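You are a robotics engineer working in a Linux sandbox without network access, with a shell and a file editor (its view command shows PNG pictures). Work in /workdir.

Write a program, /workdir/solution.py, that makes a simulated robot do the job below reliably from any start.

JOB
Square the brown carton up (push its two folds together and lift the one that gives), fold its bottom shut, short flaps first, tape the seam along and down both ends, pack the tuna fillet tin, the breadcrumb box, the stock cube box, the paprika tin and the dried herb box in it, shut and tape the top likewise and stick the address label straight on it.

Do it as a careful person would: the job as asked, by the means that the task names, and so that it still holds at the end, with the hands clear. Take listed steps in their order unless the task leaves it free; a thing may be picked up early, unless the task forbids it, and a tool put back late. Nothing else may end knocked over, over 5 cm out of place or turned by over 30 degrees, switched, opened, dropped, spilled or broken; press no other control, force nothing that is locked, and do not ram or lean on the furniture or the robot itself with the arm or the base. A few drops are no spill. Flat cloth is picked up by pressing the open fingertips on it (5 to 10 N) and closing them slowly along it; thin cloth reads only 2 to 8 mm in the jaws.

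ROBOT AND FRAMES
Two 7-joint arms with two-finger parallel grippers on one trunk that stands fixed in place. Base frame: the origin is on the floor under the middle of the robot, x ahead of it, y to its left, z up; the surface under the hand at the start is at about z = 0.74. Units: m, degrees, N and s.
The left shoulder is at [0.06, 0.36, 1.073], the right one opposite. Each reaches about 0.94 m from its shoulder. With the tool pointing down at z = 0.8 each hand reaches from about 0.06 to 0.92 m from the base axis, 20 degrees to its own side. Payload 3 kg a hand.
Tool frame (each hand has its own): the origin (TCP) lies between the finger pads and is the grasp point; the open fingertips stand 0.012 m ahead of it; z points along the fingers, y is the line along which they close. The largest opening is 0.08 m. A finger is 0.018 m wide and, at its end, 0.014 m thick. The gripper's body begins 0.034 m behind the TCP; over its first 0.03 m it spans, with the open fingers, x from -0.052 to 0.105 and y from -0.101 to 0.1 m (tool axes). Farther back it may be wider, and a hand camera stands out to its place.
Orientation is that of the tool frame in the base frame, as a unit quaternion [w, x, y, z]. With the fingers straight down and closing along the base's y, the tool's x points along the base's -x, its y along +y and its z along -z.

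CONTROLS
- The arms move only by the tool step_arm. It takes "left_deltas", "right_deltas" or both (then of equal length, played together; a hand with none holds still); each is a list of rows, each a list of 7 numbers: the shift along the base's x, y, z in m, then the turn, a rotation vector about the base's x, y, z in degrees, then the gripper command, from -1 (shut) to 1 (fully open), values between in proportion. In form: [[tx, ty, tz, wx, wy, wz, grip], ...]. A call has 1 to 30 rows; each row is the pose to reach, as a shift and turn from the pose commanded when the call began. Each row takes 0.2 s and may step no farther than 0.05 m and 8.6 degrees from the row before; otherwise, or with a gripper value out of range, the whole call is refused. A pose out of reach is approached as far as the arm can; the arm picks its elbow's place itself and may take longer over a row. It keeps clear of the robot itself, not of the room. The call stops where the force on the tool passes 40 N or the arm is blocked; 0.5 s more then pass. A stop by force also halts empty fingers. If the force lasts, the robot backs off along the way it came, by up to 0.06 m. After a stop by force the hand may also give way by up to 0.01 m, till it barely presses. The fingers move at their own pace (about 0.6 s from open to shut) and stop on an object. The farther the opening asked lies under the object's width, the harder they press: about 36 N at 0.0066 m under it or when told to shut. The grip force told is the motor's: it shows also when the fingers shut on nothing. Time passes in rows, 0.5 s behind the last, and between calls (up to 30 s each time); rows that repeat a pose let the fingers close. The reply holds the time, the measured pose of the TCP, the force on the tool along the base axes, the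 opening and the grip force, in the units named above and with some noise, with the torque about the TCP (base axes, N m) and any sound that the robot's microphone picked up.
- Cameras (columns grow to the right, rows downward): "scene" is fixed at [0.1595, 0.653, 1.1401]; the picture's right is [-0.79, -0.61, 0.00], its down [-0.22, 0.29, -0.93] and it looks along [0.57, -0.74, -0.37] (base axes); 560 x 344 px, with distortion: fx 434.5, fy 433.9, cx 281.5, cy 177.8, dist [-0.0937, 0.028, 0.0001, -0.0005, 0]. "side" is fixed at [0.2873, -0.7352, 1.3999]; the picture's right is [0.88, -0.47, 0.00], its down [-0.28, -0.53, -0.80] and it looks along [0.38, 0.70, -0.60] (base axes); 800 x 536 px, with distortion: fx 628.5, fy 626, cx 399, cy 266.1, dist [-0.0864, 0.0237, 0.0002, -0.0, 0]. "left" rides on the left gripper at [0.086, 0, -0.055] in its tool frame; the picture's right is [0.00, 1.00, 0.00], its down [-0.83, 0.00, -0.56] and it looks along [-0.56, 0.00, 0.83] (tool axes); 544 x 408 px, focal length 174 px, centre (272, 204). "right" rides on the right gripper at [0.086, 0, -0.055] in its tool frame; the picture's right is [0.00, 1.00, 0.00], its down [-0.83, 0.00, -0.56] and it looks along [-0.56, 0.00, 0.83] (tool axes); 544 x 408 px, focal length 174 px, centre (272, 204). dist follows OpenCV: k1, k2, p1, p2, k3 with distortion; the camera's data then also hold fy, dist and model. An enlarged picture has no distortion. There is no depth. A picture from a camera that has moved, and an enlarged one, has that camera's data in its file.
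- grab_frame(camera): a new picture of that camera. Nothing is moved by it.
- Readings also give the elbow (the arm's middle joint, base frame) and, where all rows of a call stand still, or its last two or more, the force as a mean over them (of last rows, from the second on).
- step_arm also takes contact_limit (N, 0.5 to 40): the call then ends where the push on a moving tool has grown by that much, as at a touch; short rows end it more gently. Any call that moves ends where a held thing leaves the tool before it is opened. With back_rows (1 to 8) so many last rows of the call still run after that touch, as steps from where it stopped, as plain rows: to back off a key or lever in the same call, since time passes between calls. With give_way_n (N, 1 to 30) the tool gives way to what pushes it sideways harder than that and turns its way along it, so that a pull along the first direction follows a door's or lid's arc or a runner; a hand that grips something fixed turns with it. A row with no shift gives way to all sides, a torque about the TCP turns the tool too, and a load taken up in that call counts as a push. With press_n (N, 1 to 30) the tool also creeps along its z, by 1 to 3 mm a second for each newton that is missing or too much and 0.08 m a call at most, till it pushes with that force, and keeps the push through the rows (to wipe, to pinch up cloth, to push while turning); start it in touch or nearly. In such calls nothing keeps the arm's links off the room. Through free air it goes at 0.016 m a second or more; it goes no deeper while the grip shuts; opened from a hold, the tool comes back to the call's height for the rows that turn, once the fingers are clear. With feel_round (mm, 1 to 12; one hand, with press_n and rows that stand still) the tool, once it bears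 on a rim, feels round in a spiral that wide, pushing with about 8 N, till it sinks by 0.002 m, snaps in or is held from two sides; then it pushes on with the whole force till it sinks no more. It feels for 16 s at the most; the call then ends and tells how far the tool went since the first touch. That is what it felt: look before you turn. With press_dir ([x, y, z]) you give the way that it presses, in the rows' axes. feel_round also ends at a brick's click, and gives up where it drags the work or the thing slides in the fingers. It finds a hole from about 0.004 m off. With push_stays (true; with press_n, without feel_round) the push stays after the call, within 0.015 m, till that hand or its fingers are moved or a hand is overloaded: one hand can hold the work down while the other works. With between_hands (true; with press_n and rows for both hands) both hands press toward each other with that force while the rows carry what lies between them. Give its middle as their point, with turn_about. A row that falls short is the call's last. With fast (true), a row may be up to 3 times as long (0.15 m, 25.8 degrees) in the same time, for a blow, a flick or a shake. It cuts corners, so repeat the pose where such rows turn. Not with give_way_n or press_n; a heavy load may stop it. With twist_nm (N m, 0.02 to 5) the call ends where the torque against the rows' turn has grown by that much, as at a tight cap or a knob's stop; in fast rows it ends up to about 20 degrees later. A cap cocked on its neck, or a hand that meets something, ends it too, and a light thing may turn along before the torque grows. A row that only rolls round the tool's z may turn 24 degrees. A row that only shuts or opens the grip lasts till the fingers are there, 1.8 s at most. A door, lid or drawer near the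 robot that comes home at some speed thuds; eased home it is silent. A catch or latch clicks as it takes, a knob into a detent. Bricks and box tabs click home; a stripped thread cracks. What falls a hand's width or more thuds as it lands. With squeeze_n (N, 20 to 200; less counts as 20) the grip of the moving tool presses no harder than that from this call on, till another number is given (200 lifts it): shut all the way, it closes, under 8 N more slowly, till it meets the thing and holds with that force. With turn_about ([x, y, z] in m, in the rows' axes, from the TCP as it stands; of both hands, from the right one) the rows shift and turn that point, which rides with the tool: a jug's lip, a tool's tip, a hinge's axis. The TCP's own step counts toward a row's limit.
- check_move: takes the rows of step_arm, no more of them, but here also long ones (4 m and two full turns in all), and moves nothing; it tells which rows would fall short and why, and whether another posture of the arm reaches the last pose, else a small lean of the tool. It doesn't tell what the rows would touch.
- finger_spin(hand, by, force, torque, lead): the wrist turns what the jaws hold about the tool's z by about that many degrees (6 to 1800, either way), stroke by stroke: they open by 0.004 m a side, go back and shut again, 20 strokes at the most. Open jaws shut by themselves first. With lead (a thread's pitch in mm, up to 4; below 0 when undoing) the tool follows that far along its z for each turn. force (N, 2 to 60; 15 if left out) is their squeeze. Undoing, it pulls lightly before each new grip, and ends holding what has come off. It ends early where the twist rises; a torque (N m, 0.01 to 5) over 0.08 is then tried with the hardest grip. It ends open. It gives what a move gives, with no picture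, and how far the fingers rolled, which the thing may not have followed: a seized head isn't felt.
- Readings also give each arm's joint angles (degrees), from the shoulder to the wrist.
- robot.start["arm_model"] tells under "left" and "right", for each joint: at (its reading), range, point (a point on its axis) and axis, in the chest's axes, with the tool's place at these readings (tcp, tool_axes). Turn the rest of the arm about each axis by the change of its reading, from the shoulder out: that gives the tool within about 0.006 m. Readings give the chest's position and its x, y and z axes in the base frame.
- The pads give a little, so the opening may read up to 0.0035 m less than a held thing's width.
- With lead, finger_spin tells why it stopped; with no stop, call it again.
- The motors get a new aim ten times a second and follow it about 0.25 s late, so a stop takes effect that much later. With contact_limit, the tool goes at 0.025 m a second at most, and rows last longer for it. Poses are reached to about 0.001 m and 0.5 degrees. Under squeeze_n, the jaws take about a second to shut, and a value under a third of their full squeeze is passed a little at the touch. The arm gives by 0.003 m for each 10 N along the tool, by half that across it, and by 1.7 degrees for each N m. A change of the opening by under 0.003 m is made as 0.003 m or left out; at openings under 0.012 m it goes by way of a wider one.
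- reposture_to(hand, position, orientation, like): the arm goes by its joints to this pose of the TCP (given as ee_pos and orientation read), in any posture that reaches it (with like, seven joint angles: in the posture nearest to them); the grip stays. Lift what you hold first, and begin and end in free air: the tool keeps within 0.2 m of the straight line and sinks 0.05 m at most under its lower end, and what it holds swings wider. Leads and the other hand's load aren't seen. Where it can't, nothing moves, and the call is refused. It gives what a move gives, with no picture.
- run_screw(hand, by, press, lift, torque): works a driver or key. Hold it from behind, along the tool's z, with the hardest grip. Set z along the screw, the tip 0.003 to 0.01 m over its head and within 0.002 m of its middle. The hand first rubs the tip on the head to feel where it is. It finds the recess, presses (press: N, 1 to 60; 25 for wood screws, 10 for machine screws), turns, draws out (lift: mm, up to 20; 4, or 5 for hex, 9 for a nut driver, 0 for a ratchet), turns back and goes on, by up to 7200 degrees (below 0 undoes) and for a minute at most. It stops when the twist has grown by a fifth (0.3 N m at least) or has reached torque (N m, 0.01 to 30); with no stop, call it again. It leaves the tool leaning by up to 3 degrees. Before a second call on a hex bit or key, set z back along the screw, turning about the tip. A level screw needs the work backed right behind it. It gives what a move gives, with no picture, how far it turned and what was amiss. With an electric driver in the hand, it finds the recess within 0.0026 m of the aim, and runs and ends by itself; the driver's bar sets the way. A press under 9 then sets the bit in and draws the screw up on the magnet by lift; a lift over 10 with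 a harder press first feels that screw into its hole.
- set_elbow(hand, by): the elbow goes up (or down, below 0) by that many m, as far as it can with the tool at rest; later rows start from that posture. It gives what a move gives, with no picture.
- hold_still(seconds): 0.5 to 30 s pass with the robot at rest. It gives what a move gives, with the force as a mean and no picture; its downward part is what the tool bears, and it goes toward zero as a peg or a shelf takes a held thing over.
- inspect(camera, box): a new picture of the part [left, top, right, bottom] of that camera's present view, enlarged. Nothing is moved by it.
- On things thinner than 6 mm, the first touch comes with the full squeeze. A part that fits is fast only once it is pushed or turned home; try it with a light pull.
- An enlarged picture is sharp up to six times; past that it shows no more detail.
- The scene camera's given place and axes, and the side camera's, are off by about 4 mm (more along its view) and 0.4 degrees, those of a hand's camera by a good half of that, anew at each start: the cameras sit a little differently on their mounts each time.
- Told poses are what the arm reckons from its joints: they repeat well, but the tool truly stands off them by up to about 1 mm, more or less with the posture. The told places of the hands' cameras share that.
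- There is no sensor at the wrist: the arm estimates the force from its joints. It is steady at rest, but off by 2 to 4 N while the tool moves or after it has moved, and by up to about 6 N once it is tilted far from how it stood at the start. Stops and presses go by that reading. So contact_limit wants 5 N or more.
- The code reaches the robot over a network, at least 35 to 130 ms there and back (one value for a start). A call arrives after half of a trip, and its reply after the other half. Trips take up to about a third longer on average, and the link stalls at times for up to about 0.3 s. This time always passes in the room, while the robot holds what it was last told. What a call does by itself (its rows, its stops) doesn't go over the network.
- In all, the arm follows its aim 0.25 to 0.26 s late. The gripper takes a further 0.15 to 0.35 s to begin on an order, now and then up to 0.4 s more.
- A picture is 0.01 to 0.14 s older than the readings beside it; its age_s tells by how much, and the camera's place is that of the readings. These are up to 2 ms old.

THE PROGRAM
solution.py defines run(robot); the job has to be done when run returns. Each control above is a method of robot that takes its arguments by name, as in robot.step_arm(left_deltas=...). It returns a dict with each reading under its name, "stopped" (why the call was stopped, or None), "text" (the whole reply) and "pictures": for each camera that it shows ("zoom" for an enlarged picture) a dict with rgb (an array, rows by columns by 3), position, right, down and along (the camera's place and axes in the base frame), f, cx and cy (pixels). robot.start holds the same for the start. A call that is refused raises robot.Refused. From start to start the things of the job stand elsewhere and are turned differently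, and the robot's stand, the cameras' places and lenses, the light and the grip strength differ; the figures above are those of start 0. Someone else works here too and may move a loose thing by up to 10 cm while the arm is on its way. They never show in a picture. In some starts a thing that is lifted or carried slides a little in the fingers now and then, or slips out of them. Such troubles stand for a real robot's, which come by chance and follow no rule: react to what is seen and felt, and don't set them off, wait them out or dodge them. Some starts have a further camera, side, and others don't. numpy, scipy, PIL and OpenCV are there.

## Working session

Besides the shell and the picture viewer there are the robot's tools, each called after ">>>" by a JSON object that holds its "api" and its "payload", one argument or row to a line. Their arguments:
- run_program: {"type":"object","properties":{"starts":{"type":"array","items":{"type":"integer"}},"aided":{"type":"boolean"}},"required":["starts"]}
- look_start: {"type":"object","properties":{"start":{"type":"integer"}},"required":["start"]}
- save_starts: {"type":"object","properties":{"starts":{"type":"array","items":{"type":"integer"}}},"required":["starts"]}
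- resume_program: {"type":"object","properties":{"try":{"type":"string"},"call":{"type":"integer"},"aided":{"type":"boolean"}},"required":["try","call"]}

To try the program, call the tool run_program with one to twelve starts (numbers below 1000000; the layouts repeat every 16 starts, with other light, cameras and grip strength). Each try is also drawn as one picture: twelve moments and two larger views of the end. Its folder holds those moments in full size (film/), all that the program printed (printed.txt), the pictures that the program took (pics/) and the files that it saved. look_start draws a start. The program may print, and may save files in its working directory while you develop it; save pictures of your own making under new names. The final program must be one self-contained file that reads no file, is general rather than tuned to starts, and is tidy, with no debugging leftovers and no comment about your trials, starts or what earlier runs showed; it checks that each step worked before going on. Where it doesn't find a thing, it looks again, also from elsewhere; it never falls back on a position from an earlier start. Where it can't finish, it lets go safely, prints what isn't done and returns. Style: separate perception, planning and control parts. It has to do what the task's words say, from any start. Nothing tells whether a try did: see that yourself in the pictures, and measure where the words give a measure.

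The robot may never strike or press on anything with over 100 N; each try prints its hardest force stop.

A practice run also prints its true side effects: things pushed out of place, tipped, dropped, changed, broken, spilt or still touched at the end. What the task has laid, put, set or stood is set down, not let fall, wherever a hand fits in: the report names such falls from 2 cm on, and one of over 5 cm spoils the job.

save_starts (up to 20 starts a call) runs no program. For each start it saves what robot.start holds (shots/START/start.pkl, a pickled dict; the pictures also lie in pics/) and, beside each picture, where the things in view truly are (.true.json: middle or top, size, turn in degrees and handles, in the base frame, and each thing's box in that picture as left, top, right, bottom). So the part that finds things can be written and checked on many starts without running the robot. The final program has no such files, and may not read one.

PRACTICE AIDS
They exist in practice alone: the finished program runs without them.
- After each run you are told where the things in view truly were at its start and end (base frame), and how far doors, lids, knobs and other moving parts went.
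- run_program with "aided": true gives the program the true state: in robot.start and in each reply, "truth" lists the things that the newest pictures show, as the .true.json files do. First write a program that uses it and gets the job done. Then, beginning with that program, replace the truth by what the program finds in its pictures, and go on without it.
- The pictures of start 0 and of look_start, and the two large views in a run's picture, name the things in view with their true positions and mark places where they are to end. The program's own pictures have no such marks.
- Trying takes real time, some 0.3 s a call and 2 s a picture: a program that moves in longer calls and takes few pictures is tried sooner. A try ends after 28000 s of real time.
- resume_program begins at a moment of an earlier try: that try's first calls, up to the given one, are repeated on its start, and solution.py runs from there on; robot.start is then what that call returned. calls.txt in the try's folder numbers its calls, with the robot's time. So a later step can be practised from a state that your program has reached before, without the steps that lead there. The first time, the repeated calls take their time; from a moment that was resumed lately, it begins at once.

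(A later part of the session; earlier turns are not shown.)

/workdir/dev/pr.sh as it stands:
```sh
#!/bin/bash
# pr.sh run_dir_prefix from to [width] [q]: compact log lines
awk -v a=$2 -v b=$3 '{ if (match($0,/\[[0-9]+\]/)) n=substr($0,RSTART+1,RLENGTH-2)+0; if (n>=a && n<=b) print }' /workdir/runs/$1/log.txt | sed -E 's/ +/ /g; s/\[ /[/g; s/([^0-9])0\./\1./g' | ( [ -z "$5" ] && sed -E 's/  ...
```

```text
truly, at the start (base frame, m): brown carton middle [0.636, -0.11, 0.744], turned -80.0 degrees; tuna fillet tin middle [0.563, 0.253, 0.753], turned -81.0 degrees; brown carton inside top [0.597, -0.117, 0.82], turned -80.0 degrees; breadcrumb box middle [0.673, 0.251, 0.756], turned 54.0 degrees; stock cube box middle [0.57, 0.125, 0.752], turned -85.0 degrees; paprika tin middle [0.658, 0.085, 0.755], turned -112.0 degrees; dried herb box middle [0.812, 0.249, 0.753], turned 90.0 degrees; address label middle [0.833, 0.127, 0.815], turned -109.0 degrees; brown carton front bottom flap middle [0.553, -0.124, 0.744], turned to 0.0 degrees (shut 90.0, open 0.0); brown carton left bottom flap middle [0.551, -0.089, 0.75], turned to 0.0 degrees (shut 90.0, open 0.0); brown carton back bottom flap middle [0.578, -0.272, 0.753], turned to 0.0 degrees (shut 90.0, open 0.0); brown carton left wall middle [0.63, -0.076, 0.75], turned to 2.0 degrees (shut 90.0, open 0.0); brown carton right bottom flap middle [0.588, -0.306, 0.746], turned to -0.0 degrees (shut 90.0, open 0.0); brown carton back wall middle [0.661, -0.258, 0.753], turned to 178.0 degrees (shut 90.0, open 0.0); brown carton right wall middle [0.666, -0.293, 0.746], turned to 2.0 degrees (shut 90.0, open 0.0); brown carton left top flap middle [0.709, -0.063, 0.75], turned to 0.0 degrees (shut 90.0, open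 0.0)
truly, at the end (base frame, m): brown carton middle [0.638, -0.118, 0.789], turned 0.0 degrees; tuna fillet tin middle [0.693, -0.195, 0.763], turned 180.0 degrees; brown carton inside top [0.638, -0.195, 0.75], turned 0.0 degrees; breadcrumb box middle [0.581, -0.194, 0.765], turned 180.0 degrees; stock cube box middle [0.636, -0.248, 0.757], turned 180.0 degrees; paprika tin middle [0.64, -0.204, 0.794], turned -90.0 degrees; dried herb box middle [0.637, -0.143, 0.758], turned -180.0 degrees; address label middle [0.833, 0.127, 0.815], turned -109.0 degrees; stepped side middle [0.735, 0.61, 0.835], turned 0.0 degrees; stepped side middle [0.735, 0.565, 0.835], turned 0.0 degrees; header sign middle [0.735, 0.52, 0.778], turned -180.0 degrees; red plug middle [0.576, -0.675, 0.746], turned -90.0 degrees; video lamp middle [0.815, -0.735, 0.842], turned -90.0 degrees; panel rest middle [0.735, 0.565, 0.75], turned -90.0 degrees; slim sweet corn tuna can middle [0.605, 0.445, 0.768], turned -125.0 degrees; slim sweet pepper tuna can middle [0.688, 0.445, 0.768], turned -45.0 degrees
truly, parts that move: brown carton front bottom flap turns from 90 (shut) to 0 (open) degrees: 0 at the start, -88.7 to 90.3 on the way, 90 at the end; brown carton left bottom flap turns from 90 (shut) to 0 (open) degrees: 0 at the start, 0 to 119.4 on the way, 89.7 at the end; brown carton back bottom flap turns from 90 (shut) to 0 (open) degrees: 0 at the start, -87.9 to 90.3 on the way, 90 at the end; brown carton left wall turns from 90 (shut) to 0 (open) degrees: 2 at the start, 2 to 134.9 on the way, 89.9 at the end; brown carton right bottom flap turns from 90 (shut) to 0 (open) degrees: -0 at the start, -0 to 120.7 on the way, 89.7 at the end; brown carton back wall turns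 from 90 (shut) to 0 (open) degrees: 178 at the start, 45.1 to 178 on the way, 90.1 at the end; brown carton right wall turns from 90 (shut) to 0 (open) degrees: 2 at the start, 2 to 134.9 on the way, 89.9 at the end; brown carton left top flap turns from 90 (shut) to 0 (open) degrees: 0 at the start, 0 to 121.1 on the way, 82.9 at the end
[360] Trying again: the tape gun has slipped.
[398] Could not shut and tape the top: the tape gun cannot be grasped.
[445] Could not shut and tape the top: the tape gun cannot be grasped.
[492] Could not shut and tape the top: the tape gun cannot be grasped.

start 153: the program ran to its end; ended at 1001 s after 489 calls; force stops 0; side effects: none; picture: runs/097_start153/film.png
truly, at the start (base frame, m): brown carton middle [0.653, -0.238, 0.744], turned -65.0 degrees; tuna fillet tin middle [0.6, 0.126, 0.753], turned -72.0 degrees; brown carton inside top [0.617, -0.254, 0.82], turned -65.0 degrees; breadcrumb box middle [0.714, 0.103, 0.756], turned -109.0 degrees; stock cube box middle [0.562, 0.006, 0.752], turned 157.0 degrees; paprika tin middle [0.642, -0.015, 0.755], turned -99.0 degrees; dried herb box middle [0.723, -0.014, 0.753], turned 32.0 degrees; address label middle [0.858, 0.052, 0.815], turned -102.0 degrees; slim hot pepper tuna can middle [0.605, 0.263, 0.768], turned -65.0 degrees; brown carton back bottom flap middle [0.639, -0.409, 0.753], turned to 0.0 degrees (shut 90.0, open 0.0); slim sweet corn tuna can middle [0.688, 0.263, 0.768], turned -65.0 degrees; brown carton right bottom flap middle [0.658, -0.439, 0.746], turned to -0.0 degrees (shut 90.0, open 0.0); brown carton front bottom flap middle [0.577, -0.273, 0.744], turned to 0.0 degrees (shut 90.0, open 0.0); brown carton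 left bottom flap middle [0.565, -0.239, 0.75], turned to 0.0 degrees (shut 90.0, open 0.0); brown carton back wall middle [0.715, -0.374, 0.753], turned to 178.0 degrees (shut 90.0, open 0.0); slim sweet pepper tuna can middle [0.771, 0.263, 0.768], turned -125.0 degrees
truly, at the end (base frame, m): brown carton middle [0.633, -0.217, 0.789], turned 1.0 degrees; tuna fillet tin middle [0.686, -0.296, 0.763], turned -179.0 degrees; brown carton inside top [0.634, -0.294, 0.75], turned 1.0 degrees; breadcrumb box middle [0.575, -0.296, 0.765], turned 1.0 degrees; stock cube box middle [0.633, -0.346, 0.757], turned -179.0 degrees; paprika tin middle [0.637, -0.305, 0.794], turned -89.0 degrees; dried herb box middle [0.632, -0.243, 0.758], turned 1.0 degrees; address label middle [0.639, -0.263, 0.837], turned -89.0 degrees; stepped side middle [0.735, 0.51, 0.835], turned 0.0 degrees; stepped side middle [0.735, 0.465, 0.835], turned 0.0 degrees; red tape gun middle [0.778, -0.61, 0.769], turned 12.0 degrees; header sign middle [0.735, 0.42, 0.778], turned -180.0 degrees; red plug middle [0.576, -0.775, 0.746], turned -90.0 degrees; brown carton back top flap middle [0.631, -0.333, 0.835], turned to 90.0 degrees (shut 90.0, open 0.0); panel rest middle [0.735, 0.465, 0.75], turned -90.0 degrees; brown carton back wall middle [0.632, -0.371, 0.789], turned to 88.6 degrees (shut 90.0, open 0.0)
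truly, parts that move: brown carton back bottom flap turns from 90 (shut) to 0 (open) degrees: 0 at the start, -87.2 to 90.3 on the way, 90 at the end; brown carton right bottom flap turns from 90 (shut) to 0 (open) degrees: -0 at the start, -0 to 120.8 on the way, 89.7 at the end; brown carton front bottom flap turns from 90 (shut) to 0 (open) degrees: 0 at the start, -89 to 90.3 on the way, 90 at the end; brown carton left bottom flap turns from 90 (shut) to 0 (open) degrees: 0 at the start, 0 to 119.2 on the way, 89.7 at the end; brown carton back wall turns from 90 (shut) to 0 (open) degrees: 178 at the start, 45 to 178 on the way, 88.6 at the end; brown carton left wall turns from 90 (shut) to 0 (open) degrees: 2 at the start, 2 to 91.6 on the way, 91.4 at the end; brown carton left top flap turns from 90 (shut) to 0 (open) degrees: 0 at the start, 0 to 119.4 on the way, 90 at the end; brown carton right wall turns from 90 (shut) to 0 (open) degrees: 2 at the start, 2 to 135 on the way, 91.4 at the end
[489] FINISHED 489

start 154: the program ran to its end; ended at 1035 s after 486 calls; force stops 0; side effects: none; picture: runs/097_start154/film.png
truly, at the start (base frame, m): brown carton middle [0.698, -0.211, 0.744], turned -55.0 degrees; tuna fillet tin middle [0.602, 0.142, 0.753], turned 106.0 degrees; brown carton inside top [0.666, -0.233, 0.82], turned -55.0 degrees; breadcrumb box middle [0.802, 0.146, 0.756], turned 141.0 degrees; stock cube box middle [0.558, 0.019, 0.752], turned -132.0 degrees; paprika tin middle [0.643, 0.001, 0.755], turned -112.0 degrees; dried herb box middle [0.756, -0.004, 0.753], turned -99.0 degrees; address label middle [0.864, 0.004, 0.815], turned -104.0 degrees; brown carton left bottom flap middle [0.612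, -0.228, 0.75], turned to 0.0 degrees (shut 90.0, open 0.0); brown carton front bottom flap middle [0.63, -0.259, 0.744], turned to 0.1 degrees (shut 90.0, open 0.0); slim hot pepper tuna can middle [0.605, 0.263, 0.768], turned -65.0 degrees; brown carton left wall middle [0.678, -0.182, 0.75], turned to 2.0 degrees (shut 90.0, open 0.0); slim sweet corn tuna can middle [0.688, 0.263, 0.768], turned -65.0 degrees; slim sweet corn tuna can middle [0.605, 0.345, 0.768], turned -125.0 degrees; slim sweet pepper tuna can middle [0.771, 0.263, 0.768], turned -125.0 degrees; brown carton back bottom flap middle [0.716, -0.381, 0.753], turned to 0.0 degrees (shut 90.0, open 0.0)
truly, at the end (base frame, m): brown carton middle [0.634, -0.22, 0.789], turned 3.0 degrees; tuna fillet tin middle [0.688, -0.295, 0.763], turned 3.0 degrees; brown carton inside top [0.638, -0.296, 0.75], turned 3.0 degrees; breadcrumb box middle [0.58, -0.3, 0.765], turned 3.0 degrees; stock cube box middle [0.636, -0.35, 0.757], turned -178.0 degrees; paprika tin middle [0.64, -0.306, 0.794], turned -87.0 degrees; dried herb box middle [0.631, -0.244, 0.758], turned -177.0 degrees; address label middle [0.636, -0.266, 0.837], turned -88.0 degrees; stepped side middle [0.735, 0.51, 0.835], turned 0.0 degrees; red tape gun middle [0.763, -0.626, 0.769], turned 4.0 degrees; stepped side middle [0.735, 0.465, 0.835], turned 0.0 degrees; red plug middle [0.576, -0.775, 0.746], turned -90.0 degrees; header sign middle [0.735, 0.42, 0.778], turned -180.0 degrees; brown carton back top flap middle [0.633, -0.335, 0.835], turned to 90.0 degrees (shut 90.0, open 0.0); panel rest middle [0.735, 0.465, 0.75], turned -90.0 degrees; brown carton back wall middle [0.635, -0.373, 0.789], turned to 87.7 degrees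 (shut 90.0, open 0.0)
truly, parts that move: brown carton left bottom flap turns from 90 (shut) to 0 (open) degrees: 0 at the start, 0 to 118.8 on the way, 89.7 at the end; brown carton front bottom flap turns from 90 (shut) to 0 (open) degrees: 0.1 at the start, -87.5 to 90.3 on the way, 90 at the end; brown carton left wall turns from 90 (shut) to 0 (open) degrees: 2 at the start, 2 to 135 on the way, 92.3 at the end; brown carton back bottom flap turns from 90 (shut) to 0 (open) degrees: 0 at the start, -86.2 to 90.3 on the way, 90 at the end; brown carton left top flap turns from 90 (shut) to 0 (open) degrees: 0 at the start, 0 to 120.1 on the way, 90 at the end; brown carton right bottom flap turns from 90 (shut) to 0 (open) degrees: -0 at the start, -0 to 119 on the way, 89.7 at the end; brown carton front top flap turns from 90 (shut) to 0 (open) degrees: 0 at the start, -161 to 90.3 on the way, 90.3 at the end; brown carton back wall turns from 90 (shut) to 0 (open) degrees: 178 at the start, 45 to 178 on the way, 87.7 at the end
[486] FINISHED 486

start 155: the program ran to its end; ended at 1164 s after 559 calls; force stops 0; side effects: none; picture: runs/097_start155/film.png
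truly, at the start (base frame, m): tuna fillet tin middle [0.668, 0.066, 0.753], turned -104.0 degrees; brown carton inside top [0.638, -0.302, 0.82], turned -69.0 degrees; breadcrumb box middle [0.868, 0.083, 0.756], turned -29.0 degrees; stock cube box middle [0.564, -0.014, 0.752], turned -113.0 degrees; paprika tin middle [0.662, -0.07, 0.755], turned -114.0 degrees; dried herb box middle [0.753, -0.055, 0.753], turned -115.0 degrees; address label middle [0.842, -0.043, 0.815], turned -90.0 degrees; brown carton front bottom flap middle [0.597, -0.318, 0.744], turned to 0.0 degrees (shut 90.0, open 0.0); brown carton left bottom flap middle [0.588, -0.283, 0.75], turned to 0.0 degrees (shut 90.0, open 0.0); brown carton back bottom flap middle [0.65, -0.458, 0.753], turned to 0.0 degrees (shut 90.0, open 0.0); brown carton left wall middle [0.662, -0.255, 0.75], turned to 2.0 degrees (shut 90.0, open 0.0); brown carton right bottom flap middle [0.667, -0.489, 0.746], turned to -0.0 degrees (shut 90.0, open 0.0); brown carton back wall middle [0.729, -0.427, 0.753], turned to 178.0 degrees (shut 90.0, open 0.0); brown carton right wall middle [0.741, -0.46, 0.746], turned to 2.0 degrees (shut 90.0, open 0.0); brown carton left top flap middle [0.737, -0.226, 0.75], turned to 0.0 degrees (shut 90.0, open 0.0); brown carton front top flap middle [0.753, -0.257, 0.744], turned to 0.0 degrees (shut 90.0, open 0.0)
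truly, at the end (base frame, m): brown carton middle [0.631, -0.238, 0.789], turned 2.0 degrees; tuna fillet tin middle [0.684, -0.312, 0.763], turned -177.0 degrees; brown carton inside top [0.634, -0.315, 0.75], turned 2.0 degrees; breadcrumb box middle [0.574, -0.317, 0.765], turned -177.0 degrees; stock cube box middle [0.632, -0.365, 0.757], turned -177.0 degrees; paprika tin middle [0.635, -0.323, 0.794], turned -87.0 degrees; dried herb box middle [0.629, -0.263, 0.758], turned -178.0 degrees; address label middle [0.634, -0.285, 0.837], turned -88.0 degrees; stepped side middle [0.735, 0.46, 0.835], turned 0.0 degrees; red tape gun middle [0.77, -0.668, 0.769], turned 19.0 degrees; brown carton back top flap middle [0.63, -0.353, 0.835], turned to 90.0 degrees (shut 90.0, open 0.0); brown carton back wall middle [0.631, -0.392, 0.789], turned to 87.8 degrees (shut 90.0, open 0.0); stepped side middle [0.735, 0.415, 0.835], turned 0.0 degrees; red plug middle [0.576, -0.825, 0.746], turned -90.0 degrees; brown carton left top flap middle [0.558, -0.319, 0.831], turned to 89.9 degrees (shut 90.0, open 0.0); panel rest middle [0.735, 0.415, 0.75], turned -90.0 degrees
truly, parts that move: brown carton front bottom flap turns from 90 (shut) to 0 (open) degrees: 0 at the start, -88.3 to 90.3 on the way, 90 at the end; brown carton left bottom flap turns from 90 (shut) to 0 (open) degrees: 0 at the start, 0 to 118.5 on the way, 89.7 at the end; brown carton back bottom flap turns from 90 (shut) to 0 (open) degrees: 0 at the start, -87 to 90.3 on the way, 90 at the end; brown carton left wall turns from 90 (shut) to 0 (open) degrees: 2 at the start, 2 to 92.4 on the way, 92.2 at the end; brown carton right bottom flap turns from 90 (shut) to 0 (open) degrees: -0 at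 the start, -0 to 118.8 on the way, 89.7 at the end; brown carton back wall turns from 90 (shut) to 0 (open) degrees: 178 at the start, 45 to 178 on the way, 87.8 at the end; brown carton right wall turns from 90 (shut) to 0 (open) degrees: 2 at the start, 2 to 135 on the way, 92.2 at the end; brown carton left top flap turns from 90 (shut) to 0 (open) degrees: 0 at the start, 0 to 119.9 on the way, 89.9 at the end
[288] Trying again: the fingers land on something.
[559] FINISHED 559

start 156: the program ran to its end; ended at 474 s after 232 calls; force stops 0; side effects: none; picture: runs/097_start156/film.png
truly, at the start (base frame, m): brown carton middle [0.678, -0.299, 0.744], turned -106.0 degrees; tuna fillet tin middle [0.596, 0.073, 0.753], turned -79.0 degrees; brown carton inside top [0.64, -0.288, 0.82], turned -106.0 degrees; breadcrumb box middle [0.712, 0.04, 0.756], turned 124.0 degrees; stock cube box middle [0.845, 0.116, 0.752], turned 122.0 degrees; paprika tin middle [0.572, -0.064, 0.755], turned 25.0 degrees; dried herb box middle [0.734, -0.083, 0.753], turned -177.0 degrees; address label middle [0.817, -0.008, 0.815], turned -91.0 degrees; brown carton back bottom flap middle [0.555, -0.419, 0.753], turned to 0.0 degrees (shut 90.0, open 0.0); brown carton right bottom flap middle [0.549, -0.454, 0.746], turned to -0.0 degrees (shut 90.0, open 0.0); brown carton front bottom flap middle [0.598, -0.276, 0.744], turned to 0.0 degrees (shut 90.0, open 0.0); brown carton left bottom flap middle [0.611, -0.243, 0.75], turned to 0.0 degrees (shut 90.0, open 0.0); brown carton back wall middle [0.636, -0.443, 0.753], turned to 178.0 degrees (shut 90.0, open 0.0); brown carton right wall middle [0.626, -0.477, 0.746], turned to 2.0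 degrees (shut 90.0, open 0.0); brown carton left wall middle [0.688, -0.266, 0.75], turned to 2.0 degrees (shut 90.0, open 0.0); brown carton back top flap middle [0.716, -0.467, 0.753], turned to 0.0 degrees (shut 90.0, open 0.0)
truly, at the end (base frame, m): brown carton middle [0.635, -0.274, 0.863], turned 146.0 degrees; tuna fillet tin middle [0.596, 0.073, 0.753], turned -79.0 degrees; brown carton inside top [0.592, -0.337, 0.903], turned 146.0 degrees; breadcrumb box middle [0.712, 0.04, 0.756], turned 124.0 degrees; stock cube box middle [0.845, 0.116, 0.752], turned 122.0 degrees; paprika tin middle [0.572, -0.064, 0.755], turned 25.0 degrees; dried herb box middle [0.734, -0.083, 0.753], turned -177.0 degrees; address label middle [0.817, -0.008, 0.815], turned -91.0 degrees; brown carton back bottom flap middle [0.563, -0.374, 0.932], turned to 52.7 degrees (shut 90.0, open 0.0); brown carton left bottom flap middle [0.652, -0.377, 0.906], turned to 88.1 degrees (shut 90.0, open 0.0); brown carton left wall middle [0.683, -0.399, 0.863], turned to 88.7 degrees (shut 90.0, open 0.0); brown carton back wall middle [0.546, -0.399, 0.863], turned to 91.3 degrees (shut 90.0, open 0.0); red tape gun middle [0.75, -0.669, 0.769], turned 19.0 degrees; stepped side middle [0.735, 0.46, 0.835], turned 0.0 degrees; brown carton front bottom flap middle [0.618, -0.299, 0.932], turned to 52.7 degrees (shut 90.0, open 0.0); stepped side middle [0.735, 0.415, 0.835], turned 0.0 degrees
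truly, parts that move: brown carton back bottom flap turns from 90 (shut) to 0 (open) degrees: 0 at the start, -87.6 to 90.3 on the way, 52.7 at the end; brown carton right bottom flap turns from 90 (shut) to 0 (open) degrees: -0 at the start, -0 to 119.7 on the way, 88.1 at the end; brown carton front bottom flap turns from 90 (shut) to 0 (open) degrees: 0 at the start, -88.5 to 90.3 on the way, 52.7 at the end; brown carton left bottom flap turns from 90 (shut) to 0 (open) degrees: 0 at the start, 0 to 120.6 on the way, 88.1 at the end; brown carton back wall turns from 90 (shut) to 0 (open) degrees: 178 at the start, 45 to 178 on the way, 91.3 at the end; brown carton right wall turns from 90 (shut) to 0 (open) degrees: 2 at the start, 2 to 135 on the way, 88.7 at the end; brown carton left wall turns from 90 (shut) to 0 (open) degrees: 2 at the start, 2 to 88.9 on the way, 88.7 at the end; brown carton back top flap turns from 90 (shut) to 0 (open) degrees: 0 at the start, -0.7 to 5.2 on the way, -0.7 at the end
[124] Trying again: the tape does not take.
[162] Trying again: the tape does not take.
[198] Trying again: the tape does not take.
[216] Could not shut and tape the bottom: the tape does not cover the seam and both ends.
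[222] Could not shut and tape the bottom: a pose was not reached.
[229] Could not shut and tape the bottom: a pose was not reached.

start 157: the program ran to its end; ended at 1037 s after 501 calls; force stops 0; side effects: none; picture: runs/097_start157/film.png
truly, at the start (base frame, m): brown carton middle [0.752, -0.209, 0.744], turned -93.0 degrees; tuna fillet tin middle [0.575, 0.111, 0.753], turned -83.0 degrees; brown carton inside top [0.713, -0.207, 0.82], turned -93.0 degrees; breadcrumb box middle [0.672, 0.137, 0.756], turned -65.0 degrees; stock cube box middle [0.71, 0.022, 0.752], turned -50.0 degrees; paprika tin middle [0.608, -0.023, 0.755], turned 4.0 degrees; dried herb box middle [0.78, 0.153, 0.753], turned -176.0 degrees; address label middle [0.84, 0.001, 0.815], turned -101.0 degrees; slim sweet corn tuna can middle [0.688, 0.263, 0.768], turned -65.0 degrees; slim hot pepper tuna can middle [0.605, 0.263, 0.768], turned -65.0 degrees; brown carton back bottom flap middle [0.661, -0.355, 0.753], turned to 0.0 degrees (shut 90.0, open 0.0); brown carton front bottom flap middle [0.669, -0.205, 0.744], turned to 0.0 degrees (shut 90.0, open 0.0); slim sweet pepper tuna can middle [0.771, 0.263, 0.768], turned -125.0 degrees; brown carton left bottom flap middle [0.674, -0.17, 0.75], turned to 0.0 degrees (shut 90.0, open 0.0); brown carton right bottom flap middle [0.663, -0.39, 0.746], turned to -0.0 degrees (shut 90.0, open 0.0); slim sweet pepper tuna can middle [0.688, 0.345, 0.768], turned -45.0 degrees
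truly, at the end (base frame, m): brown carton middle [0.636, -0.219, 0.789], turned 1.0 degrees; tuna fillet tin middle [0.687, -0.297, 0.763], turned -180.0 degrees; brown carton inside top [0.637, -0.296, 0.75], turned 1.0 degrees; breadcrumb box middle [0.579, -0.298, 0.765], turned 0.0 degrees; stock cube box middle [0.635, -0.347, 0.757], turned 0.0 degrees; paprika tin middle [0.638, -0.306, 0.794], turned 90.0 degrees; dried herb box middle [0.634, -0.245, 0.758], turned -180.0 degrees; address label middle [0.64, -0.266, 0.837], turned -90.0 degrees; stepped side middle [0.735, 0.51, 0.835], turned 0.0 degrees; stepped side middle [0.735, 0.465, 0.835], turned 0.0 degrees; red tape gun middle [0.778, -0.634, 0.769], turned 9.0 degrees; red plug middle [0.575, -0.775, 0.746], turned -90.0 degrees; header sign middle [0.735, 0.42, 0.778], turned -180.0 degrees; brown carton back top flap middle [0.634, -0.335, 0.835], turned to 90.0 degrees (shut 90.0, open 0.0); panel rest middle [0.735, 0.465, 0.75], turned -90.0 degrees; brown carton back wall middle [0.634, -0.373, 0.789], turned to 88.9 degrees (shut 90.0, open 0.0)
truly, parts that move: brown carton back bottom flap turns from 90 (shut) to 0 (open) degrees: 0 at the start, -87 to 90.3 on the way, 90 at the end; brown carton front bottom flap turns from 90 (shut) to 0 (open) degrees: 0 at the start, -89.2 to 90.3 on the way, 90 at the end; brown carton left bottom flap turns from 90 (shut) to 0 (open) degrees: 0 at the start, 0 to 118.3 on the way, 89.7 at the end; brown carton right bottom flap turns from 90 (shut) to 0 (open) degrees: -0 at the start, -0 to 120.3 on the way, 89.7 at the end; brown carton back wall turns from 90 (shut) to 0 (open) degrees: 178 at the start, 45 to 178 on the way, 88.9 at the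 end; brown carton left wall turns from 90 (shut) to 0 (open) degrees: 2 at the start, 2 to 91.3 on the way, 91.1 at the end; brown carton right wall turns from 90 (shut) to 0 (open) degrees: 2 at the start, 2 to 135 on the way, 91.1 at the end; brown carton back top flap turns from 90 (shut) to 0 (open) degrees: 0 at the start, -163.3 to 90.3 on the way, 90 at the end
[106] Trying again: the tape gun has slipped.
[501] FINISHED 501

start 158: the program ran to its end; ended at 1057 s after 491 calls; force stops 1, the hardest at 40 N; side effects: none; picture: runs/097_start158/film.png
truly, at the start (base frame, m): brown carton middle [0.692, -0.336, 0.744], turned -90.0 degrees; tuna fillet tin middle [0.591, 0.018, 0.753], turned -126.0 degrees; brown carton inside top [0.652, -0.336, 0.82], turned -90.0 degrees; breadcrumb box middle [0.708, 0.046, 0.756], turned -103.0 degrees; stock cube box middle [0.546, -0.128, 0.752], turned -86.0 degrees; paprika tin middle [0.61, -0.102, 0.755], turned 83.0 degrees; dried herb box middle [0.75, -0.07, 0.753], turned -74.0 degrees; address label middle [0.838, -0.078, 0.815], turned -103.0 degrees; slim hot pepper tuna can middle [0.605, 0.163, 0.768], turned -65.0 degrees; slim sweet corn tuna can middle [0.605, 0.245, 0.768], turned -125.0 degrees; slim sweet corn tuna can middle [0.688, 0.163, 0.768], turned -65.0 degrees; brown carton front bottom flap middle [0.608, -0.336, 0.744], turned to 0.0 degrees (shut 90.0, open 0.0); brown carton left bottom flap middle [0.612, -0.301, 0.75], turned to 0.0 degrees (shut 90.0, open 0.0); brown carton back bottom flap middle [0.609, -0.486, 0.753], turned to 0.0 degrees (shut 90.0, open 0.0); slim sweet pepper tuna can middle [0.688, 0.245, 0.768], turned -45.0 degrees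; brown carton right bottom flap middle [0.613, -0.521, 0.746], turned to -0.0 degrees (shut 90.0, open 0.0)
truly, at the end (base frame, m): brown carton middle [0.638, -0.236, 0.789], turned 1.0 degrees; tuna fillet tin middle [0.69, -0.313, 0.763], turned -179.0 degrees; brown carton inside top [0.64, -0.313, 0.75], turned 1.0 degrees; breadcrumb box middle [0.586, -0.314, 0.766], turned 0.0 degrees; stock cube box middle [0.637, -0.366, 0.757], turned -178.0 degrees; paprika tin middle [0.643, -0.324, 0.793], turned 90.0 degrees; dried herb box middle [0.636, -0.263, 0.758], turned -179.0 degrees; address label middle [0.637, -0.284, 0.837], turned -89.0 degrees; red tape gun middle [0.707, -0.736, 0.769], turned 1.0 degrees; brown carton back top flap middle [0.635, -0.352, 0.835], turned to 90.0 degrees (shut 90.0, open 0.0); brown carton back wall middle [0.636, -0.39, 0.789], turned to 87.7 degrees (shut 90.0, open 0.0); stepped side middle [0.735, 0.41, 0.835], turned 0.0 degrees; stepped side middle [0.735, 0.365, 0.835], turned 0.0 degrees; brown carton left top flap middle [0.563, -0.316, 0.831], turned to 89.9 degrees (shut 90.0, open 0.0); brown carton right top flap middle [0.711, -0.31, 0.831], turned to 90.0 degrees (shut 90.0, open 0.0); red plug middle [0.576, -0.875, 0.746], turned -90.0 degrees
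truly, parts that move: brown carton front bottom flap turns from 90 (shut) to 0 (open) degrees: 0 at the start, -88.4 to 90.3 on the way, 90 at the end; brown carton left bottom flap turns from 90 (shut) to 0 (open) degrees: 0 at the start, 0 to 118.4 on the way, 89.7 at the end; brown carton back bottom flap turns from 90 (shut) to 0 (open) degrees: 0 at the start, -86.6 to 90.3 on the way, 90 at the end; brown carton right bottom flap turns from 90 (shut) to 0 (open) degrees: -0 at the start, -0 to 118.8 on the way, 89.7 at the end; brown carton left wall turns from 90 (shut) to 0 (open) degrees: 2 at the start, 2 to 92.4 on the way, 92.3 at the end; brown carton back wall turns from 90 (shut) to 0 (open) degrees: 178 at the start, 45 to 178 on the way, 87.7 at the end; brown carton right wall turns from 90 (shut) to 0 (open) degrees: 2 at the start, 2 to 135 on the way, 92.3 at the end; brown carton back top flap turns from 90 (shut) to 0 (open) degrees: 0 at the start, -160.7 to 90.3 on the way, 90 at the end
[491] FINISHED 491

start 159: the program ran to its end; ended at 1045 s after 500 calls; force stops 0; side effects: none; picture: runs/097_start159/film.png
truly, at the start (base frame, m): brown carton middle [0.701, -0.223, 0.744], turned -95.0 degrees; tuna fillet tin middle [0.57, 0.141, 0.753], turned -54.0 degrees; brown carton inside top [0.662, -0.22, 0.82], turned -95.0 degrees; breadcrumb box middle [0.759, 0.144, 0.756], turned 14.0 degrees; stock cube box middle [0.573, -0.024, 0.752], turned 66.0 degrees; paprika tin middle [0.655, -0.015, 0.755], turned 88.0 degrees; dried herb box middle [0.714, 0.023, 0.753], turned -86.0 degrees; address label middle [0.819, 0.014, 0.815], turned -77.0 degrees; brown carton back bottom flap middle [0.604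, -0.365, 0.753], turned to 0.0 degrees (shut 90.0, open 0.0); brown carton right bottom flap middle [0.605, -0.4, 0.746], turned to -0.0 degrees (shut 90.0, open 0.0); brown carton front bottom flap middle [0.618, -0.215, 0.744], turned to 0.0 degrees (shut 90.0, open 0.0); brown carton back wall middle [0.688, -0.372, 0.753], turned to 178.0 degrees (shut 90.0, open 0.0); brown carton left bottom flap middle [0.625, -0.181, 0.75], turned to 0.0 degrees (shut 90.0, open 0.0); brown carton right wall middle [0.684, -0.408, 0.746], turned to 2.0 degrees (shut 90.0, open 0.0); brown carton left wall middle [0.704, -0.188, 0.75], turned to 2.0 degrees (shut 90.0, open 0.0); brown carton back top flap middle [0.771, -0.38, 0.753], turned to 0.0 degrees (shut 90.0, open 0.0)
truly, at the end (base frame, m): brown carton middle [0.637, -0.216, 0.789], turned 0.0 degrees; tuna fillet tin middle [0.691, -0.292, 0.763], turned -180.0 degrees; brown carton inside top [0.638, -0.293, 0.75], turned 0.0 degrees; breadcrumb box middle [0.583, -0.294, 0.765], turned -180.0 degrees; stock cube box middle [0.638, -0.346, 0.757], turned -1.0 degrees; paprika tin middle [0.641, -0.302, 0.794], turned 90.0 degrees; dried herb box middle [0.637, -0.242, 0.758], turned -180.0 degrees; address label middle [0.634, -0.265, 0.837], turned -90.0 degrees; stepped side middle [0.735, 0.51, 0.835], turned 0.0 degrees; red tape gun middle [0.731, -0.605, 0.769], turned 10.0 degrees; stepped side middle [0.735, 0.465, 0.835], turned 0.0 degrees; red plug middle [0.576, -0.775, 0.746], turned -90.0 degrees; header sign middle [0.735, 0.42, 0.778], turned -180.0 degrees; brown carton back top flap middle [0.637, -0.331, 0.835], turned to 90.0 degrees (shut 90.0, open 0.0); panel rest middle [0.735, 0.465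, 0.75], turned -90.0 degrees; brown carton back wall middle [0.637, -0.369, 0.789], turned to 89.8 degrees (shut 90.0, open 0.0)
truly, parts that move: brown carton back bottom flap turns from 90 (shut) to 0 (open) degrees: 0 at the start, -87.2 to 90.3 on the way, 90 at the end; brown carton right bottom flap turns from 90 (shut) to 0 (open) degrees: -0 at the start, -0 to 119.4 on the way, 89.7 at the end; brown carton front bottom flap turns from 90 (shut) to 0 (open) degrees: 0 at the start, -88.3 to 90.3 on the way, 90 at the end; brown carton back wall turns from 90 (shut) to 0 (open) degrees: 178 at the start, 45 to 178 on the way, 89.8 at the end; brown carton left bottom flap turns from 90 (shut) to 0 (open) degrees: 0 at the start, 0 to 119.3 on the way, 89.7 at the end; brown carton right wall turns from 90 (shut) to 0 (open) degrees: 2 at the start, 2 to 135 on the way, 90.2 at the end; brown carton left wall turns from 90 (shut) to 0 (open) degrees: 2 at the start, 2 to 90.3 on the way, 90.2 at the end; brown carton back top flap turns from 90 (shut) to 0 (open) degrees: 0 at the start, -162.5 to 90.3 on the way, 90 at the end
[500] FINISHED 500
```

```bash
cd /workdir; dev/pr.sh 097_start148 555 575 260 q; sed -n '558,575p' runs/097_start148/calls.txt | tr '\n' ';'; echo; dev/pr.sh 097_start149 478 500 260 q;  sed -n '480,495p' runs/097_start149/calls.txt | tr '\n' ';'; ls runs/097_start151; grep "^== 15\|^FINI" runs/097*/log.txt | grep real
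```

```text
 [555] take_label L p[.803 .067 .829] F[0 -2 1] o25 g0 q21,56,7,79,-95,43,31 
 [556] take_label L p[.805 .067 .834] F[3 0 7] o0 g24 q22,55,7,79,-96,43,32 
 [557] take_label L p[.711 .028 .929] F[4 -1 -2] o0 g23 q24,35,12,100,-91,50,32 
 [558] lay_label L p[.608 -.209 .977] F[3 0 0] o0 g24 q33,41,23,83,-73,49,5 
 [559] lay_label L p[.595 -.208 .868] F[4 1 2] o0 g23 q32,51,25,81,-71,46,5 
 [560] lay_label L p[.594 -.209 .868] F[4 0 2] o12 g0 q32,51,25,81,-71,46,5 
 [561] lay_label L p[.565 -.208 .868] F[4 -1 1] o12 g0 q33,48,25,87,-72,46,9 
 [562] lay_label L p[.505 -.209 .918] F[1 -3 0] o12 g0 q33,38,28,97,-69,48,12 
Could not lay the label on the carton: a pose was not reached.
Could not lay the label on the carton: a pose was not reached.
 [571] let_go R p[.64 -.62 1.08] F[0 1 2] o80 g0 q-10,16,-16,97,5,68,-67 
Could not lay the label on the carton: a pose was not reached.
 [574] let_go L p[.64 .621 1.08 ] F[-3 -2 1] o80 g0 q-18,15,-7,97,2,68,-65 
 [575] let_go R p[.64 -.62 1.08] F[0 0 1] o80 g0 q-11,15,-15,97,4,68,-66 

558 1165.5 s step_arm;559 1172.1 s step_arm;560 1174.0 s step_arm;561 1176.6 s step_arm;562 1178.8 s step_arm;563 1183.0 s hold_still;564 1188.3 s hold_still;565 1192.8 s hold_still;566 1197.8 s hold_still;567 1200.1 s step_arm;568 1205.0 s hold_still;569 1209.1 s step_arm;570 1211.7 s step_arm;
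 [478] lay_label L p[.608 -.261 .977] F[0 3 -1] o0 g32 q22,62,58,69,-99,71,3 
 [479] lay_label L p[.596 -.26 .868] F[2 2 -1] o0 g32 q22,73,58,66,-98,68,3 
 [480] lay_label L p[.595 -.26 .868] F[1 2 -1] o12 g0 q22,72,58,66,-98,68,3 
 [481] lay_label L p[.565 -.261 .868] F[1 2 -1] o12 g0 q21,70,58,72,-98,69,8 
 [482] lay_label L p[.505 -.262 .918] F[1 1 -2] o12 g0 q19,62,63,83,-95,74,12 
Could not lay the label on the carton: a pose was not reached.
 [485] let_go L p[.64 .62 1.08] F[2 1 0] o12 g0 q-85,62,95,93,-62,93,-30 
 [486] let_go L p[.64 .62 1.08] F[2 0 0] o12 g0 q-8,16,-18,98,5,67,-67 
Could not lay the label on the carton: a pose was not reached.
 [491] let_go R p[.639 -.62 1.08 ] F[1 -2 -1] o80 g0 q-22,15,-2,98,1,67,-65 
 [492] locate L p[.638 -.119 1.111] F[1 1 0] o80 g0 q24,31,17,74,8,64,-55 R p[.638 -.459 1.111] F[0 0 -2] o80 g0 q-22,8,7,102,19,76,-111 
 [495] locate L p[.638 -.02 1.11 ] F[2 0 1] o80 g0 q15,19,17,92,14,60,-65 
 LOCATE [495] seen (.6382,-.2895) yaw 1.4 skew 88.4 flaps [90 90 90 90] s.82 | true None
 [496] label_on_lid L p[.64 .62 1.08] F[2 -1 0] o80 g0 q-15,15,-10,98,3,68,-66 
 [497] label_on_lid R p[.638 -.289 1.05 ] F[1 -2 -1] o80 g0 q-4,7,11,113,-1,60,8 
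== 15 press the label down [498] t=1037.8 real 6342
 [499] press_label R p[.677 -.258 .859] F[2 -1 -1] o30 g0 q0,30,9,110,-7,40,13 
 [500] press_label R p[.677 -.258 .849] F[-3 -2 5] o30 g0 q0,31,9,110,-8,39,13 
480 993.8 s step_arm;481 996.3 s step_arm;482 998.5 s step_arm;483 1003.5 s hold_still;484 1006.7 s step_arm;485 1010.6 s reposture_to;486 1016.0 s hold_still;487 1021.0 s hold_still;488 1023.8 s step_arm;489 1027.5 s step_arm;490 1027.5 s inspect;491 1027.6 s inspect;492 1029.3 s step_arm;493 1033.8 s step_arm;494 1037.8 s step_arm;495 1037.8 s inspect;log.txt
pics
printed.txt
solution.py
state0.pkl
state1.pkl
state10.pkl
state11.pkl
state12.pkl
state13.pkl
state14.pkl
state2.pkl
state3.pkl
state4.pkl
state5.pkl
state6.pkl
state7.pkl
state8.pkl
state9.pkl
runs/097_start149/log.txt:== 15 press the label down [498] t=1037.8 real 6342
runs/097_start150/log.txt:== 15 press the label down [504] t=1039.0 real 1611
runs/097_start153/log.txt:== 15 press the label down [480] t=985.6 real 1496
runs/097_start154/log.txt:== 15 press the label down [477] t=1018.9 real 1503
runs/097_start155/log.txt:== 15 press the label down [550] t=1149.6 real 1664
runs/097_start157/log.txt:== 15 press the label down [492] t=1022.4 real 1615
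runs/097_start158/log.txt:== 15 press the label down [482] t=1041.7 real 1618
runs/097_start159/log.txt:== 15 press the label down [491] t=1030.5 real 1525
```

```bash
cd /workdir; dev/pr.sh 097_start156 78 135 200; dev/pr.sh 097_start156 205 232 250 q
```

```text
 [78] fold_short_flaps R p[.691 -.311 .888] F[-2 0 2] o0 g16 
 [79] fold_short_flaps R p[.695 -.311 .967] F[-1 0 -1] o0 g16 
 [80] fold_short_flaps R p[.694 -.311 1.057] F[0 -1 -1] o0 g16 
 [81] locate L p[.637 -.161 1.11 ] F[1 -2 -2] o80 g0 R p[.637 -.5 1.11 ] F[0 -2 -1] o80 g0 
 [84] locate L p[.637 -.062 1.11 ] F[3 -3 -1] o80 g0 
 LOCATE [84] seen (.6396,-.3335) yaw -.4 skew 87.2 flaps [60 -41 60 -42] s.92 | true None
== 4 shut and tape the bottom [84] t=173.0 real 222
 [85] shut_long_flaps R p[.637 -.374 .965] F[-1 -1 -2] o80 g0 
 [86] shut_long_flaps R p[.638 -.373 .92 ] F[0 -1 1] o80 g0 
 [87] fold_long_flap L p[.644 -.188 .936] F[2 -2 -3] o60 g0 
 [88] fold_long_flap L p[.644 -.301 .928] F[2 0 5] o60 g0 
 [89] shut_long_flaps R p[.637 -.522 1.04 ] F[0 -1 -2] o80 g0 
 [90] fold_long_flap R p[.679 -.536 1.053] F[0 -2 -1] o60 g0 
 [91] fold_long_flap R p[.685 -.48 .936] F[0 -2 -2] o60 g0 
 [92] fold_long_flap R p[.686 -.367 .928] F[0 -6 4] o60 g0 
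 [93] shut_long_flaps R p[.687 -.366 .926] F[-2 -7 10] o60 g0 
 [94] shut_long_flaps L p[.568 -.331 .928] F[2 0 3] o60 g1 
 [95] shut_long_flaps L p[.568 -.332 .925] F[1 1 9] o60 g1 
 [96] shut_long_flaps R p[.685 -.525 1.02 ] F[-1 -1 -2] o60 g0 
 [97] locate R p[.646 -.507 1.097] F[1 -1 -1] o80 g0 
 [98] locate R p[.64 -.504 1.11 ] F[-1 0 -1] o80 g0 
 LOCATE [99] seen (.6371,-.3401) yaw .6 skew 88.9 flaps [90 90 90 90] s.92 | true None
 [100] search R p[.66 -.661 1.051] F[0 -1 0] o80 g0 
 find_gun [101] Gun(hub=array([.792, -.646, .79 ]), yaw=np.float64(18.360739657135817))
 [102] take_gun R p[.722 -.696 .922] F[0 -2 1] o50 g0 
 find_gun [103] Gun(hub=array([.793, -.644, .79 ]), yaw=np.float64(18.556932793290805))
 [104] take_gun R p[.733 -.692 .816] F[0 -1 0] o50 g0 
 [105] take_gun R p[.732 -.691 .772] F[-1 -2 -1] o50 g0 
 [106] take_gun R p[.732 -.691 .772] F[0 -3 0] o22 g20 
 [107] take_gun R p[.732 -.691 .796] F[0 -1 -5] o22 g20 
 [108] lay_tape R p[.611 -.538 .948] F[0 -1 -5] o22 g20 
 [109] lay_tape R p[.635 -.503 .956] F[-4 -3 -5] o22 g20 
 find_seat [110] [9.698 -.002 .002]
 [111] lay_tape R p[.801 -.339 1.051] F[-2 -1 -5] o22 g20 
 find_seat [112] [9.251 -.002 . ]
 [113] roll R p[.793 -.339 1.049] F[-2 -1 -5] o22 g20 
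 [114] roll R p[.786 -.34 1.049] F[0 -2 -5] o22 g20 
 [115] roll R p[.784 -.339 1.049] F[-2 -2 -7] o22 g20 
 [116] roll R p[.782 -.339 1.049] F[-1 -2 -7] o22 g20 
 [117] roll R p[.78 -.339 1.049] F[0 -2 -7] o22 g20 
 [118] roll R p[.778 -.339 1.049] F[1 -2 -6] o22 g20 
 [119] roll R p[.777 -.339 1.048] F[3 -2 -6] o22 g19 
 [120] roll R p[.774 -.339 1.049] F[2 -2 -4] o22 g20 
 [121] roll R p[.773 -.339 1.05 ] F[1 -1 -5] o22 g20 
 [122] roll R p[.771 -.34 1.048] F[2 -1 -6] o22 g20 
 [123] roll R p[.769 -.339 1.049] F[2 -1 -5] o22 g20 
 [124] roll R p[.767 -.34 1.049] F[2 0 -5] o23 g20 
Trying again: the tape does not take.
 find_seat [125] [9.521 -.002 .002]
 [126] skim R p[.608 -.569 .878] F[0 -1 -4] o22 g20 heard: rip, snap 
 [127] skim R p[.609 -.569 .795] F[0 -1 -5] o22 g20 
 find_seat [128] [17.021 -. .019]
 [129] skim R p[.714 -.697 .796] F[-1 0 -6] o22 g20 
 [130] put_gun_down R p[.715 -.698 .773] F[-1 1 3] o22 g20 
 [131] put_gun_down R p[.714 -.697 .774] F[0 -1 -2] o50 g0 
 [132] put_gun_down R p[.714 -.697 1.05 ] F[0 -1 -1] o50 g0 
 [133] seal L p[.566 -.334 .925] F[-4 -3 11] o60 g0 
 [134] locate R p[.637 -.51 1.11 ] F[-2 -2 -2] o80 g0 
 [205] put_gun_down R p[.724 -.695 .772] F[0 -1 -2] o50 g0 q-39,55,14,85,4,30,-54 
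 [206] put_gun_down R p[.724 -.695 1.05 ] F[0 0 0] o50 g0 q-33,39,10,65,-6,76,-42 
 [207] seal L p[.566 -.334 .925] F[-2 -2 12] o60 g0 q62,54,-11,76,-4,5,17 
 [208] seal L p[.568 -.211 1.037] F[0 0 -1] o60 g0 q52,27,-5,105,-6,3,9 
 [209] search R p[.661 -.66 1.05 ] F[0 -1 0] o80 g0 q-33,23,7,91,-3,67,-25 
 find_gun [210] Gun(hub=array([.785, -.648, .79 ]), yaw=np.float64(19.96216255935826))
 [211] locate L p[.596 -.186 1.11 ] F[0 -1 -1] o80 g0 q28,34,21,72,3,62,-47 R p[.597 -.527 1.11 ] F[0 -2 -1] o80 g0 q-42,6,19,106,17,77,-118 
 [214] locate L p[.596 -.086 1.11 ] F[0 -3 -2] o80 g0 q18,20,22,92,10,57,-57 
 LOCATE [214] seen (.5913,-.3373) yaw -33.7 skew 88.3 flaps [90 90 90 90] s.65 | true None
 seam_is_taped [214] False
 [215] looks_taped R p[.641 -.62 1.081] F[1 -1 -1] o80 g0 q-35,16,12,97,-3,68,-62 
 [216] looks_taped R p[.639 -.62 1.08 ] F[0 -2 -1] o80 g0 q-9,16,-17,98,5,68,-67 
Could not shut and tape the bottom: the tape does not cover the seam and both ends.
 [217] let_go L p[.641 .62 1.08 ] F[1 -3 1] o80 g0 q-16,15,-8,98,2,67,-66 
 [218] locate L p[.592 -.168 1.111] F[2 -2 -1] o80 g0 q25,30,23,77,3,60,-48 R p[.591 -.507 1.111] F[0 -1 -1] o80 g0 q-11,3,-11,108,20,77,-118 
 [221] locate L p[.592 -.068 1.11 ] F[0 -4 -2] o80 g0 q15,17,23,96,11,57,-58 
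 LOCATE [221] seen (.5915,-.3373) yaw -33.7 skew 88.2 flaps [-13 52 80 53] s.70 | true None
 [222] fold_long_flap L p[.645 -.196 1.089] F[2 -1 -1] o60 g0 q26,62,30,30,11,84,-77 left hand out of reach, approached as far as the arm can: row 7 (row 7: the arm is stretched; short by .003 m and 1.0 degrees) 
Could not shut and tape the bottom: a pose was not reached.
 [223] let_go L p[.64 .62 1.08] F[0 -4 -1] o60 g0 q-26,15,2,97,0,68,-64 
 [224] let_go R p[.641 -.62 1.081] F[0 0 -1] o80 g0 q-10,16,-16,97,5,68,-67 
 [225] locate L p[.591 -.168 1.11 ] F[0 -1 -1] o80 g0 q18,32,32,78,-3,60,-45 R p[.592 -.507 1.111] F[-1 -1 0] o80 g0 q-12,3,-10,108,20,77,-118 
 [228] locate L p[.591 -.068 1.109] F[1 -2 -1] o80 g0 q6,18,34,97,7,56,-56 
 LOCATE [228] seen (.5912,-.3376) yaw -33.7 skew 88.1 flaps [-13 52 77 53] s.71 | true None
 [229] fold_long_flap L p[.644 -.2 1.087] F[2 -2 0] o60 g0 q26,66,37,25,5,86,-75 left hand out of reach, approached as far as the arm can: row 8 (row 8: the arm is stretched; short by .022 m and 5.0 degrees) 
Could not shut and tape the bottom: a pose was not reached.
 [230] let_go L p[.64 .621 1.08 ] F[0 -3 -2] o60 g0 q-35,15,12,97,-4,68,-62 
 [231] let_go L p[.641 .621 1.08 ] F[0 -3 -2] o60 g0 q-9,16,-17,97,5,68,-68 
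 [232] let_go R p[.641 -.62 1.081] F[0 -1 -1] o80 g0 q-10,16,-16,97,5,68,-67 
```

```bash
cd /workdir; dev/pr.sh 097_start152 350 400 200
```

```text
 [350] search R p[.659 -.511 1.05 ] F[-1 0 1] o80 g0 
 find_gun [351] Gun(hub=array([.829, -.501, .79 ]), yaw=np.float64(15.118152398918008))
 [352] take_gun R p[.755 -.548 .921] F[-1 0 0] o50 g0 
 find_gun [353] Gun(hub=array([.829, -.5 , .79 ]), yaw=np.float64(15.246331465657544))
 [354] take_gun R p[.765 -.544 .816] F[-1 -1 0] o50 g0 
 [355] take_gun R p[.764 -.544 .771] F[-1 1 -1] o50 g0 
 [356] take_gun R p[.764 -.544 .771] F[-2 1 2] o22 g33 
 [357] take_gun R p[.764 -.544 .796] F[0 0 -4] o22 g32 
 [358] lay_tape R p[.61 -.398 .945] F[-2 0 -5] o22 g32 
 [359] lay_tape R p[.632 -.36 .956] F[-3 1 0] o34 g32 
 find_seat [360] [. . .073]
Trying again: the tape gun has slipped.
 [361] withdraw_gun R p[.62 -.359 1.04 ] F[-2 2 -5] o22 g32 
 find_seat [362] [. . .073]
 [363] skim R p[.633 -.359 1.114] F[-1 1 -4] o22 g32 
 find_seat [364] [. . .074]
 [365] skim R p[.632 -.36 1.029] F[0 1 -4] o22 g32 
 find_seat [366] [. . .073]
 [367] skim R p[.599 -.368 1.018] F[0 1 1] o0 g23 stopped in row 10 (right hand): the held thing left the tool; the commanded pose is now th
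 [368] put_gun_down R p[.599 -.368 1.018] F[-1 2 1] o50 g0 
 [369] put_gun_down R p[.599 -.369 1.05 ] F[0 0 0] o50 g0 
 [370] seal L p[.565 -.192 .852] F[2 2 12] o60 g0 
 [371] locate R p[.637 -.365 1.111] F[-1 -1 1] o80 g0 
 LOCATE [372] seen (.6373,-.1958) yaw .0 skew 89.7 flaps [90 90 90 90] s.89 | true None
 [373] search R p[.66 -.51 1.051] F[0 0 1] o80 g0 
 find_gun [374] Gun(hub=array([.566, -.41 , .79 ]), yaw=np.float64(-99.41083892099235))
 [375] take_gun R p[.555 -.324 .921] F[-1 0 1] o50 g0 
 find_gun [376] None
 [377] search R p[.659 -.51 1.05 ] F[-1 0 1] o80 g0 
 find_gun [378] Gun(hub=array([.566, -.41 , .79 ]), yaw=np.float64(-99.62544812176628))
 [379] take_gun R p[.555 -.324 .922] F[0 0 0] o50 g0 
 find_gun [380] None
 [381] search R p[.66 -.51 1.051] F[0 0 1] o80 g0 
 find_gun [382] Gun(hub=array([.566, -.413, .79 ]), yaw=np.float64(-99.62370169195421))
 [383] take_gun R p[.554 -.327 .922] F[-1 0 2] o50 g0 
 find_gun [384] None
 [385] search R p[.66 -.51 1.05] F[0 0 1] o80 g0 
 find_gun [386] Gun(hub=array([.566, -.413, .79 ]), yaw=np.float64(-99.8009161867906))
 [387] take_gun R p[.555 -.327 .922] F[-1 1 0] o50 g0 
 find_gun [388] None
 [389] search R p[.66 -.51 1.05] F[-1 1 0] o80 g0 
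 find_gun [390] Gun(hub=array([.566, -.412, .79 ]), yaw=np.float64(-99.94641824576141))
 [391] take_gun R p[.555 -.326 .922] F[0 1 1] o50 g0 
 find_gun [392] None
 [393] search R p[.66 -.51 1.051] F[0 -1 1] o80 g0 
 find_gun [394] Gun(hub=array([.566, -.412, .79 ]), yaw=np.float64(-100.00340982503658))
 [395] take_gun R p[.555 -.326 .922] F[-1 0 1] o50 g0 
 find_gun [396] None
 [397] search R p[.66 -.51 1.051] F[0 0 0] o80 g0 
 find_gun [398] Gun(hub=array([.565, -.415, .79 ]), yaw=np.float64(-100.1510377565581))
Could not shut and tape the top: the tape gun cannot be grasped.
 [399] let_go L p[.529 -.157 .925] F[0 0 2] o60 g0 
 [400] let_go L p[.639 .621 1.074] F[0 -1 0] o60 g0 
```

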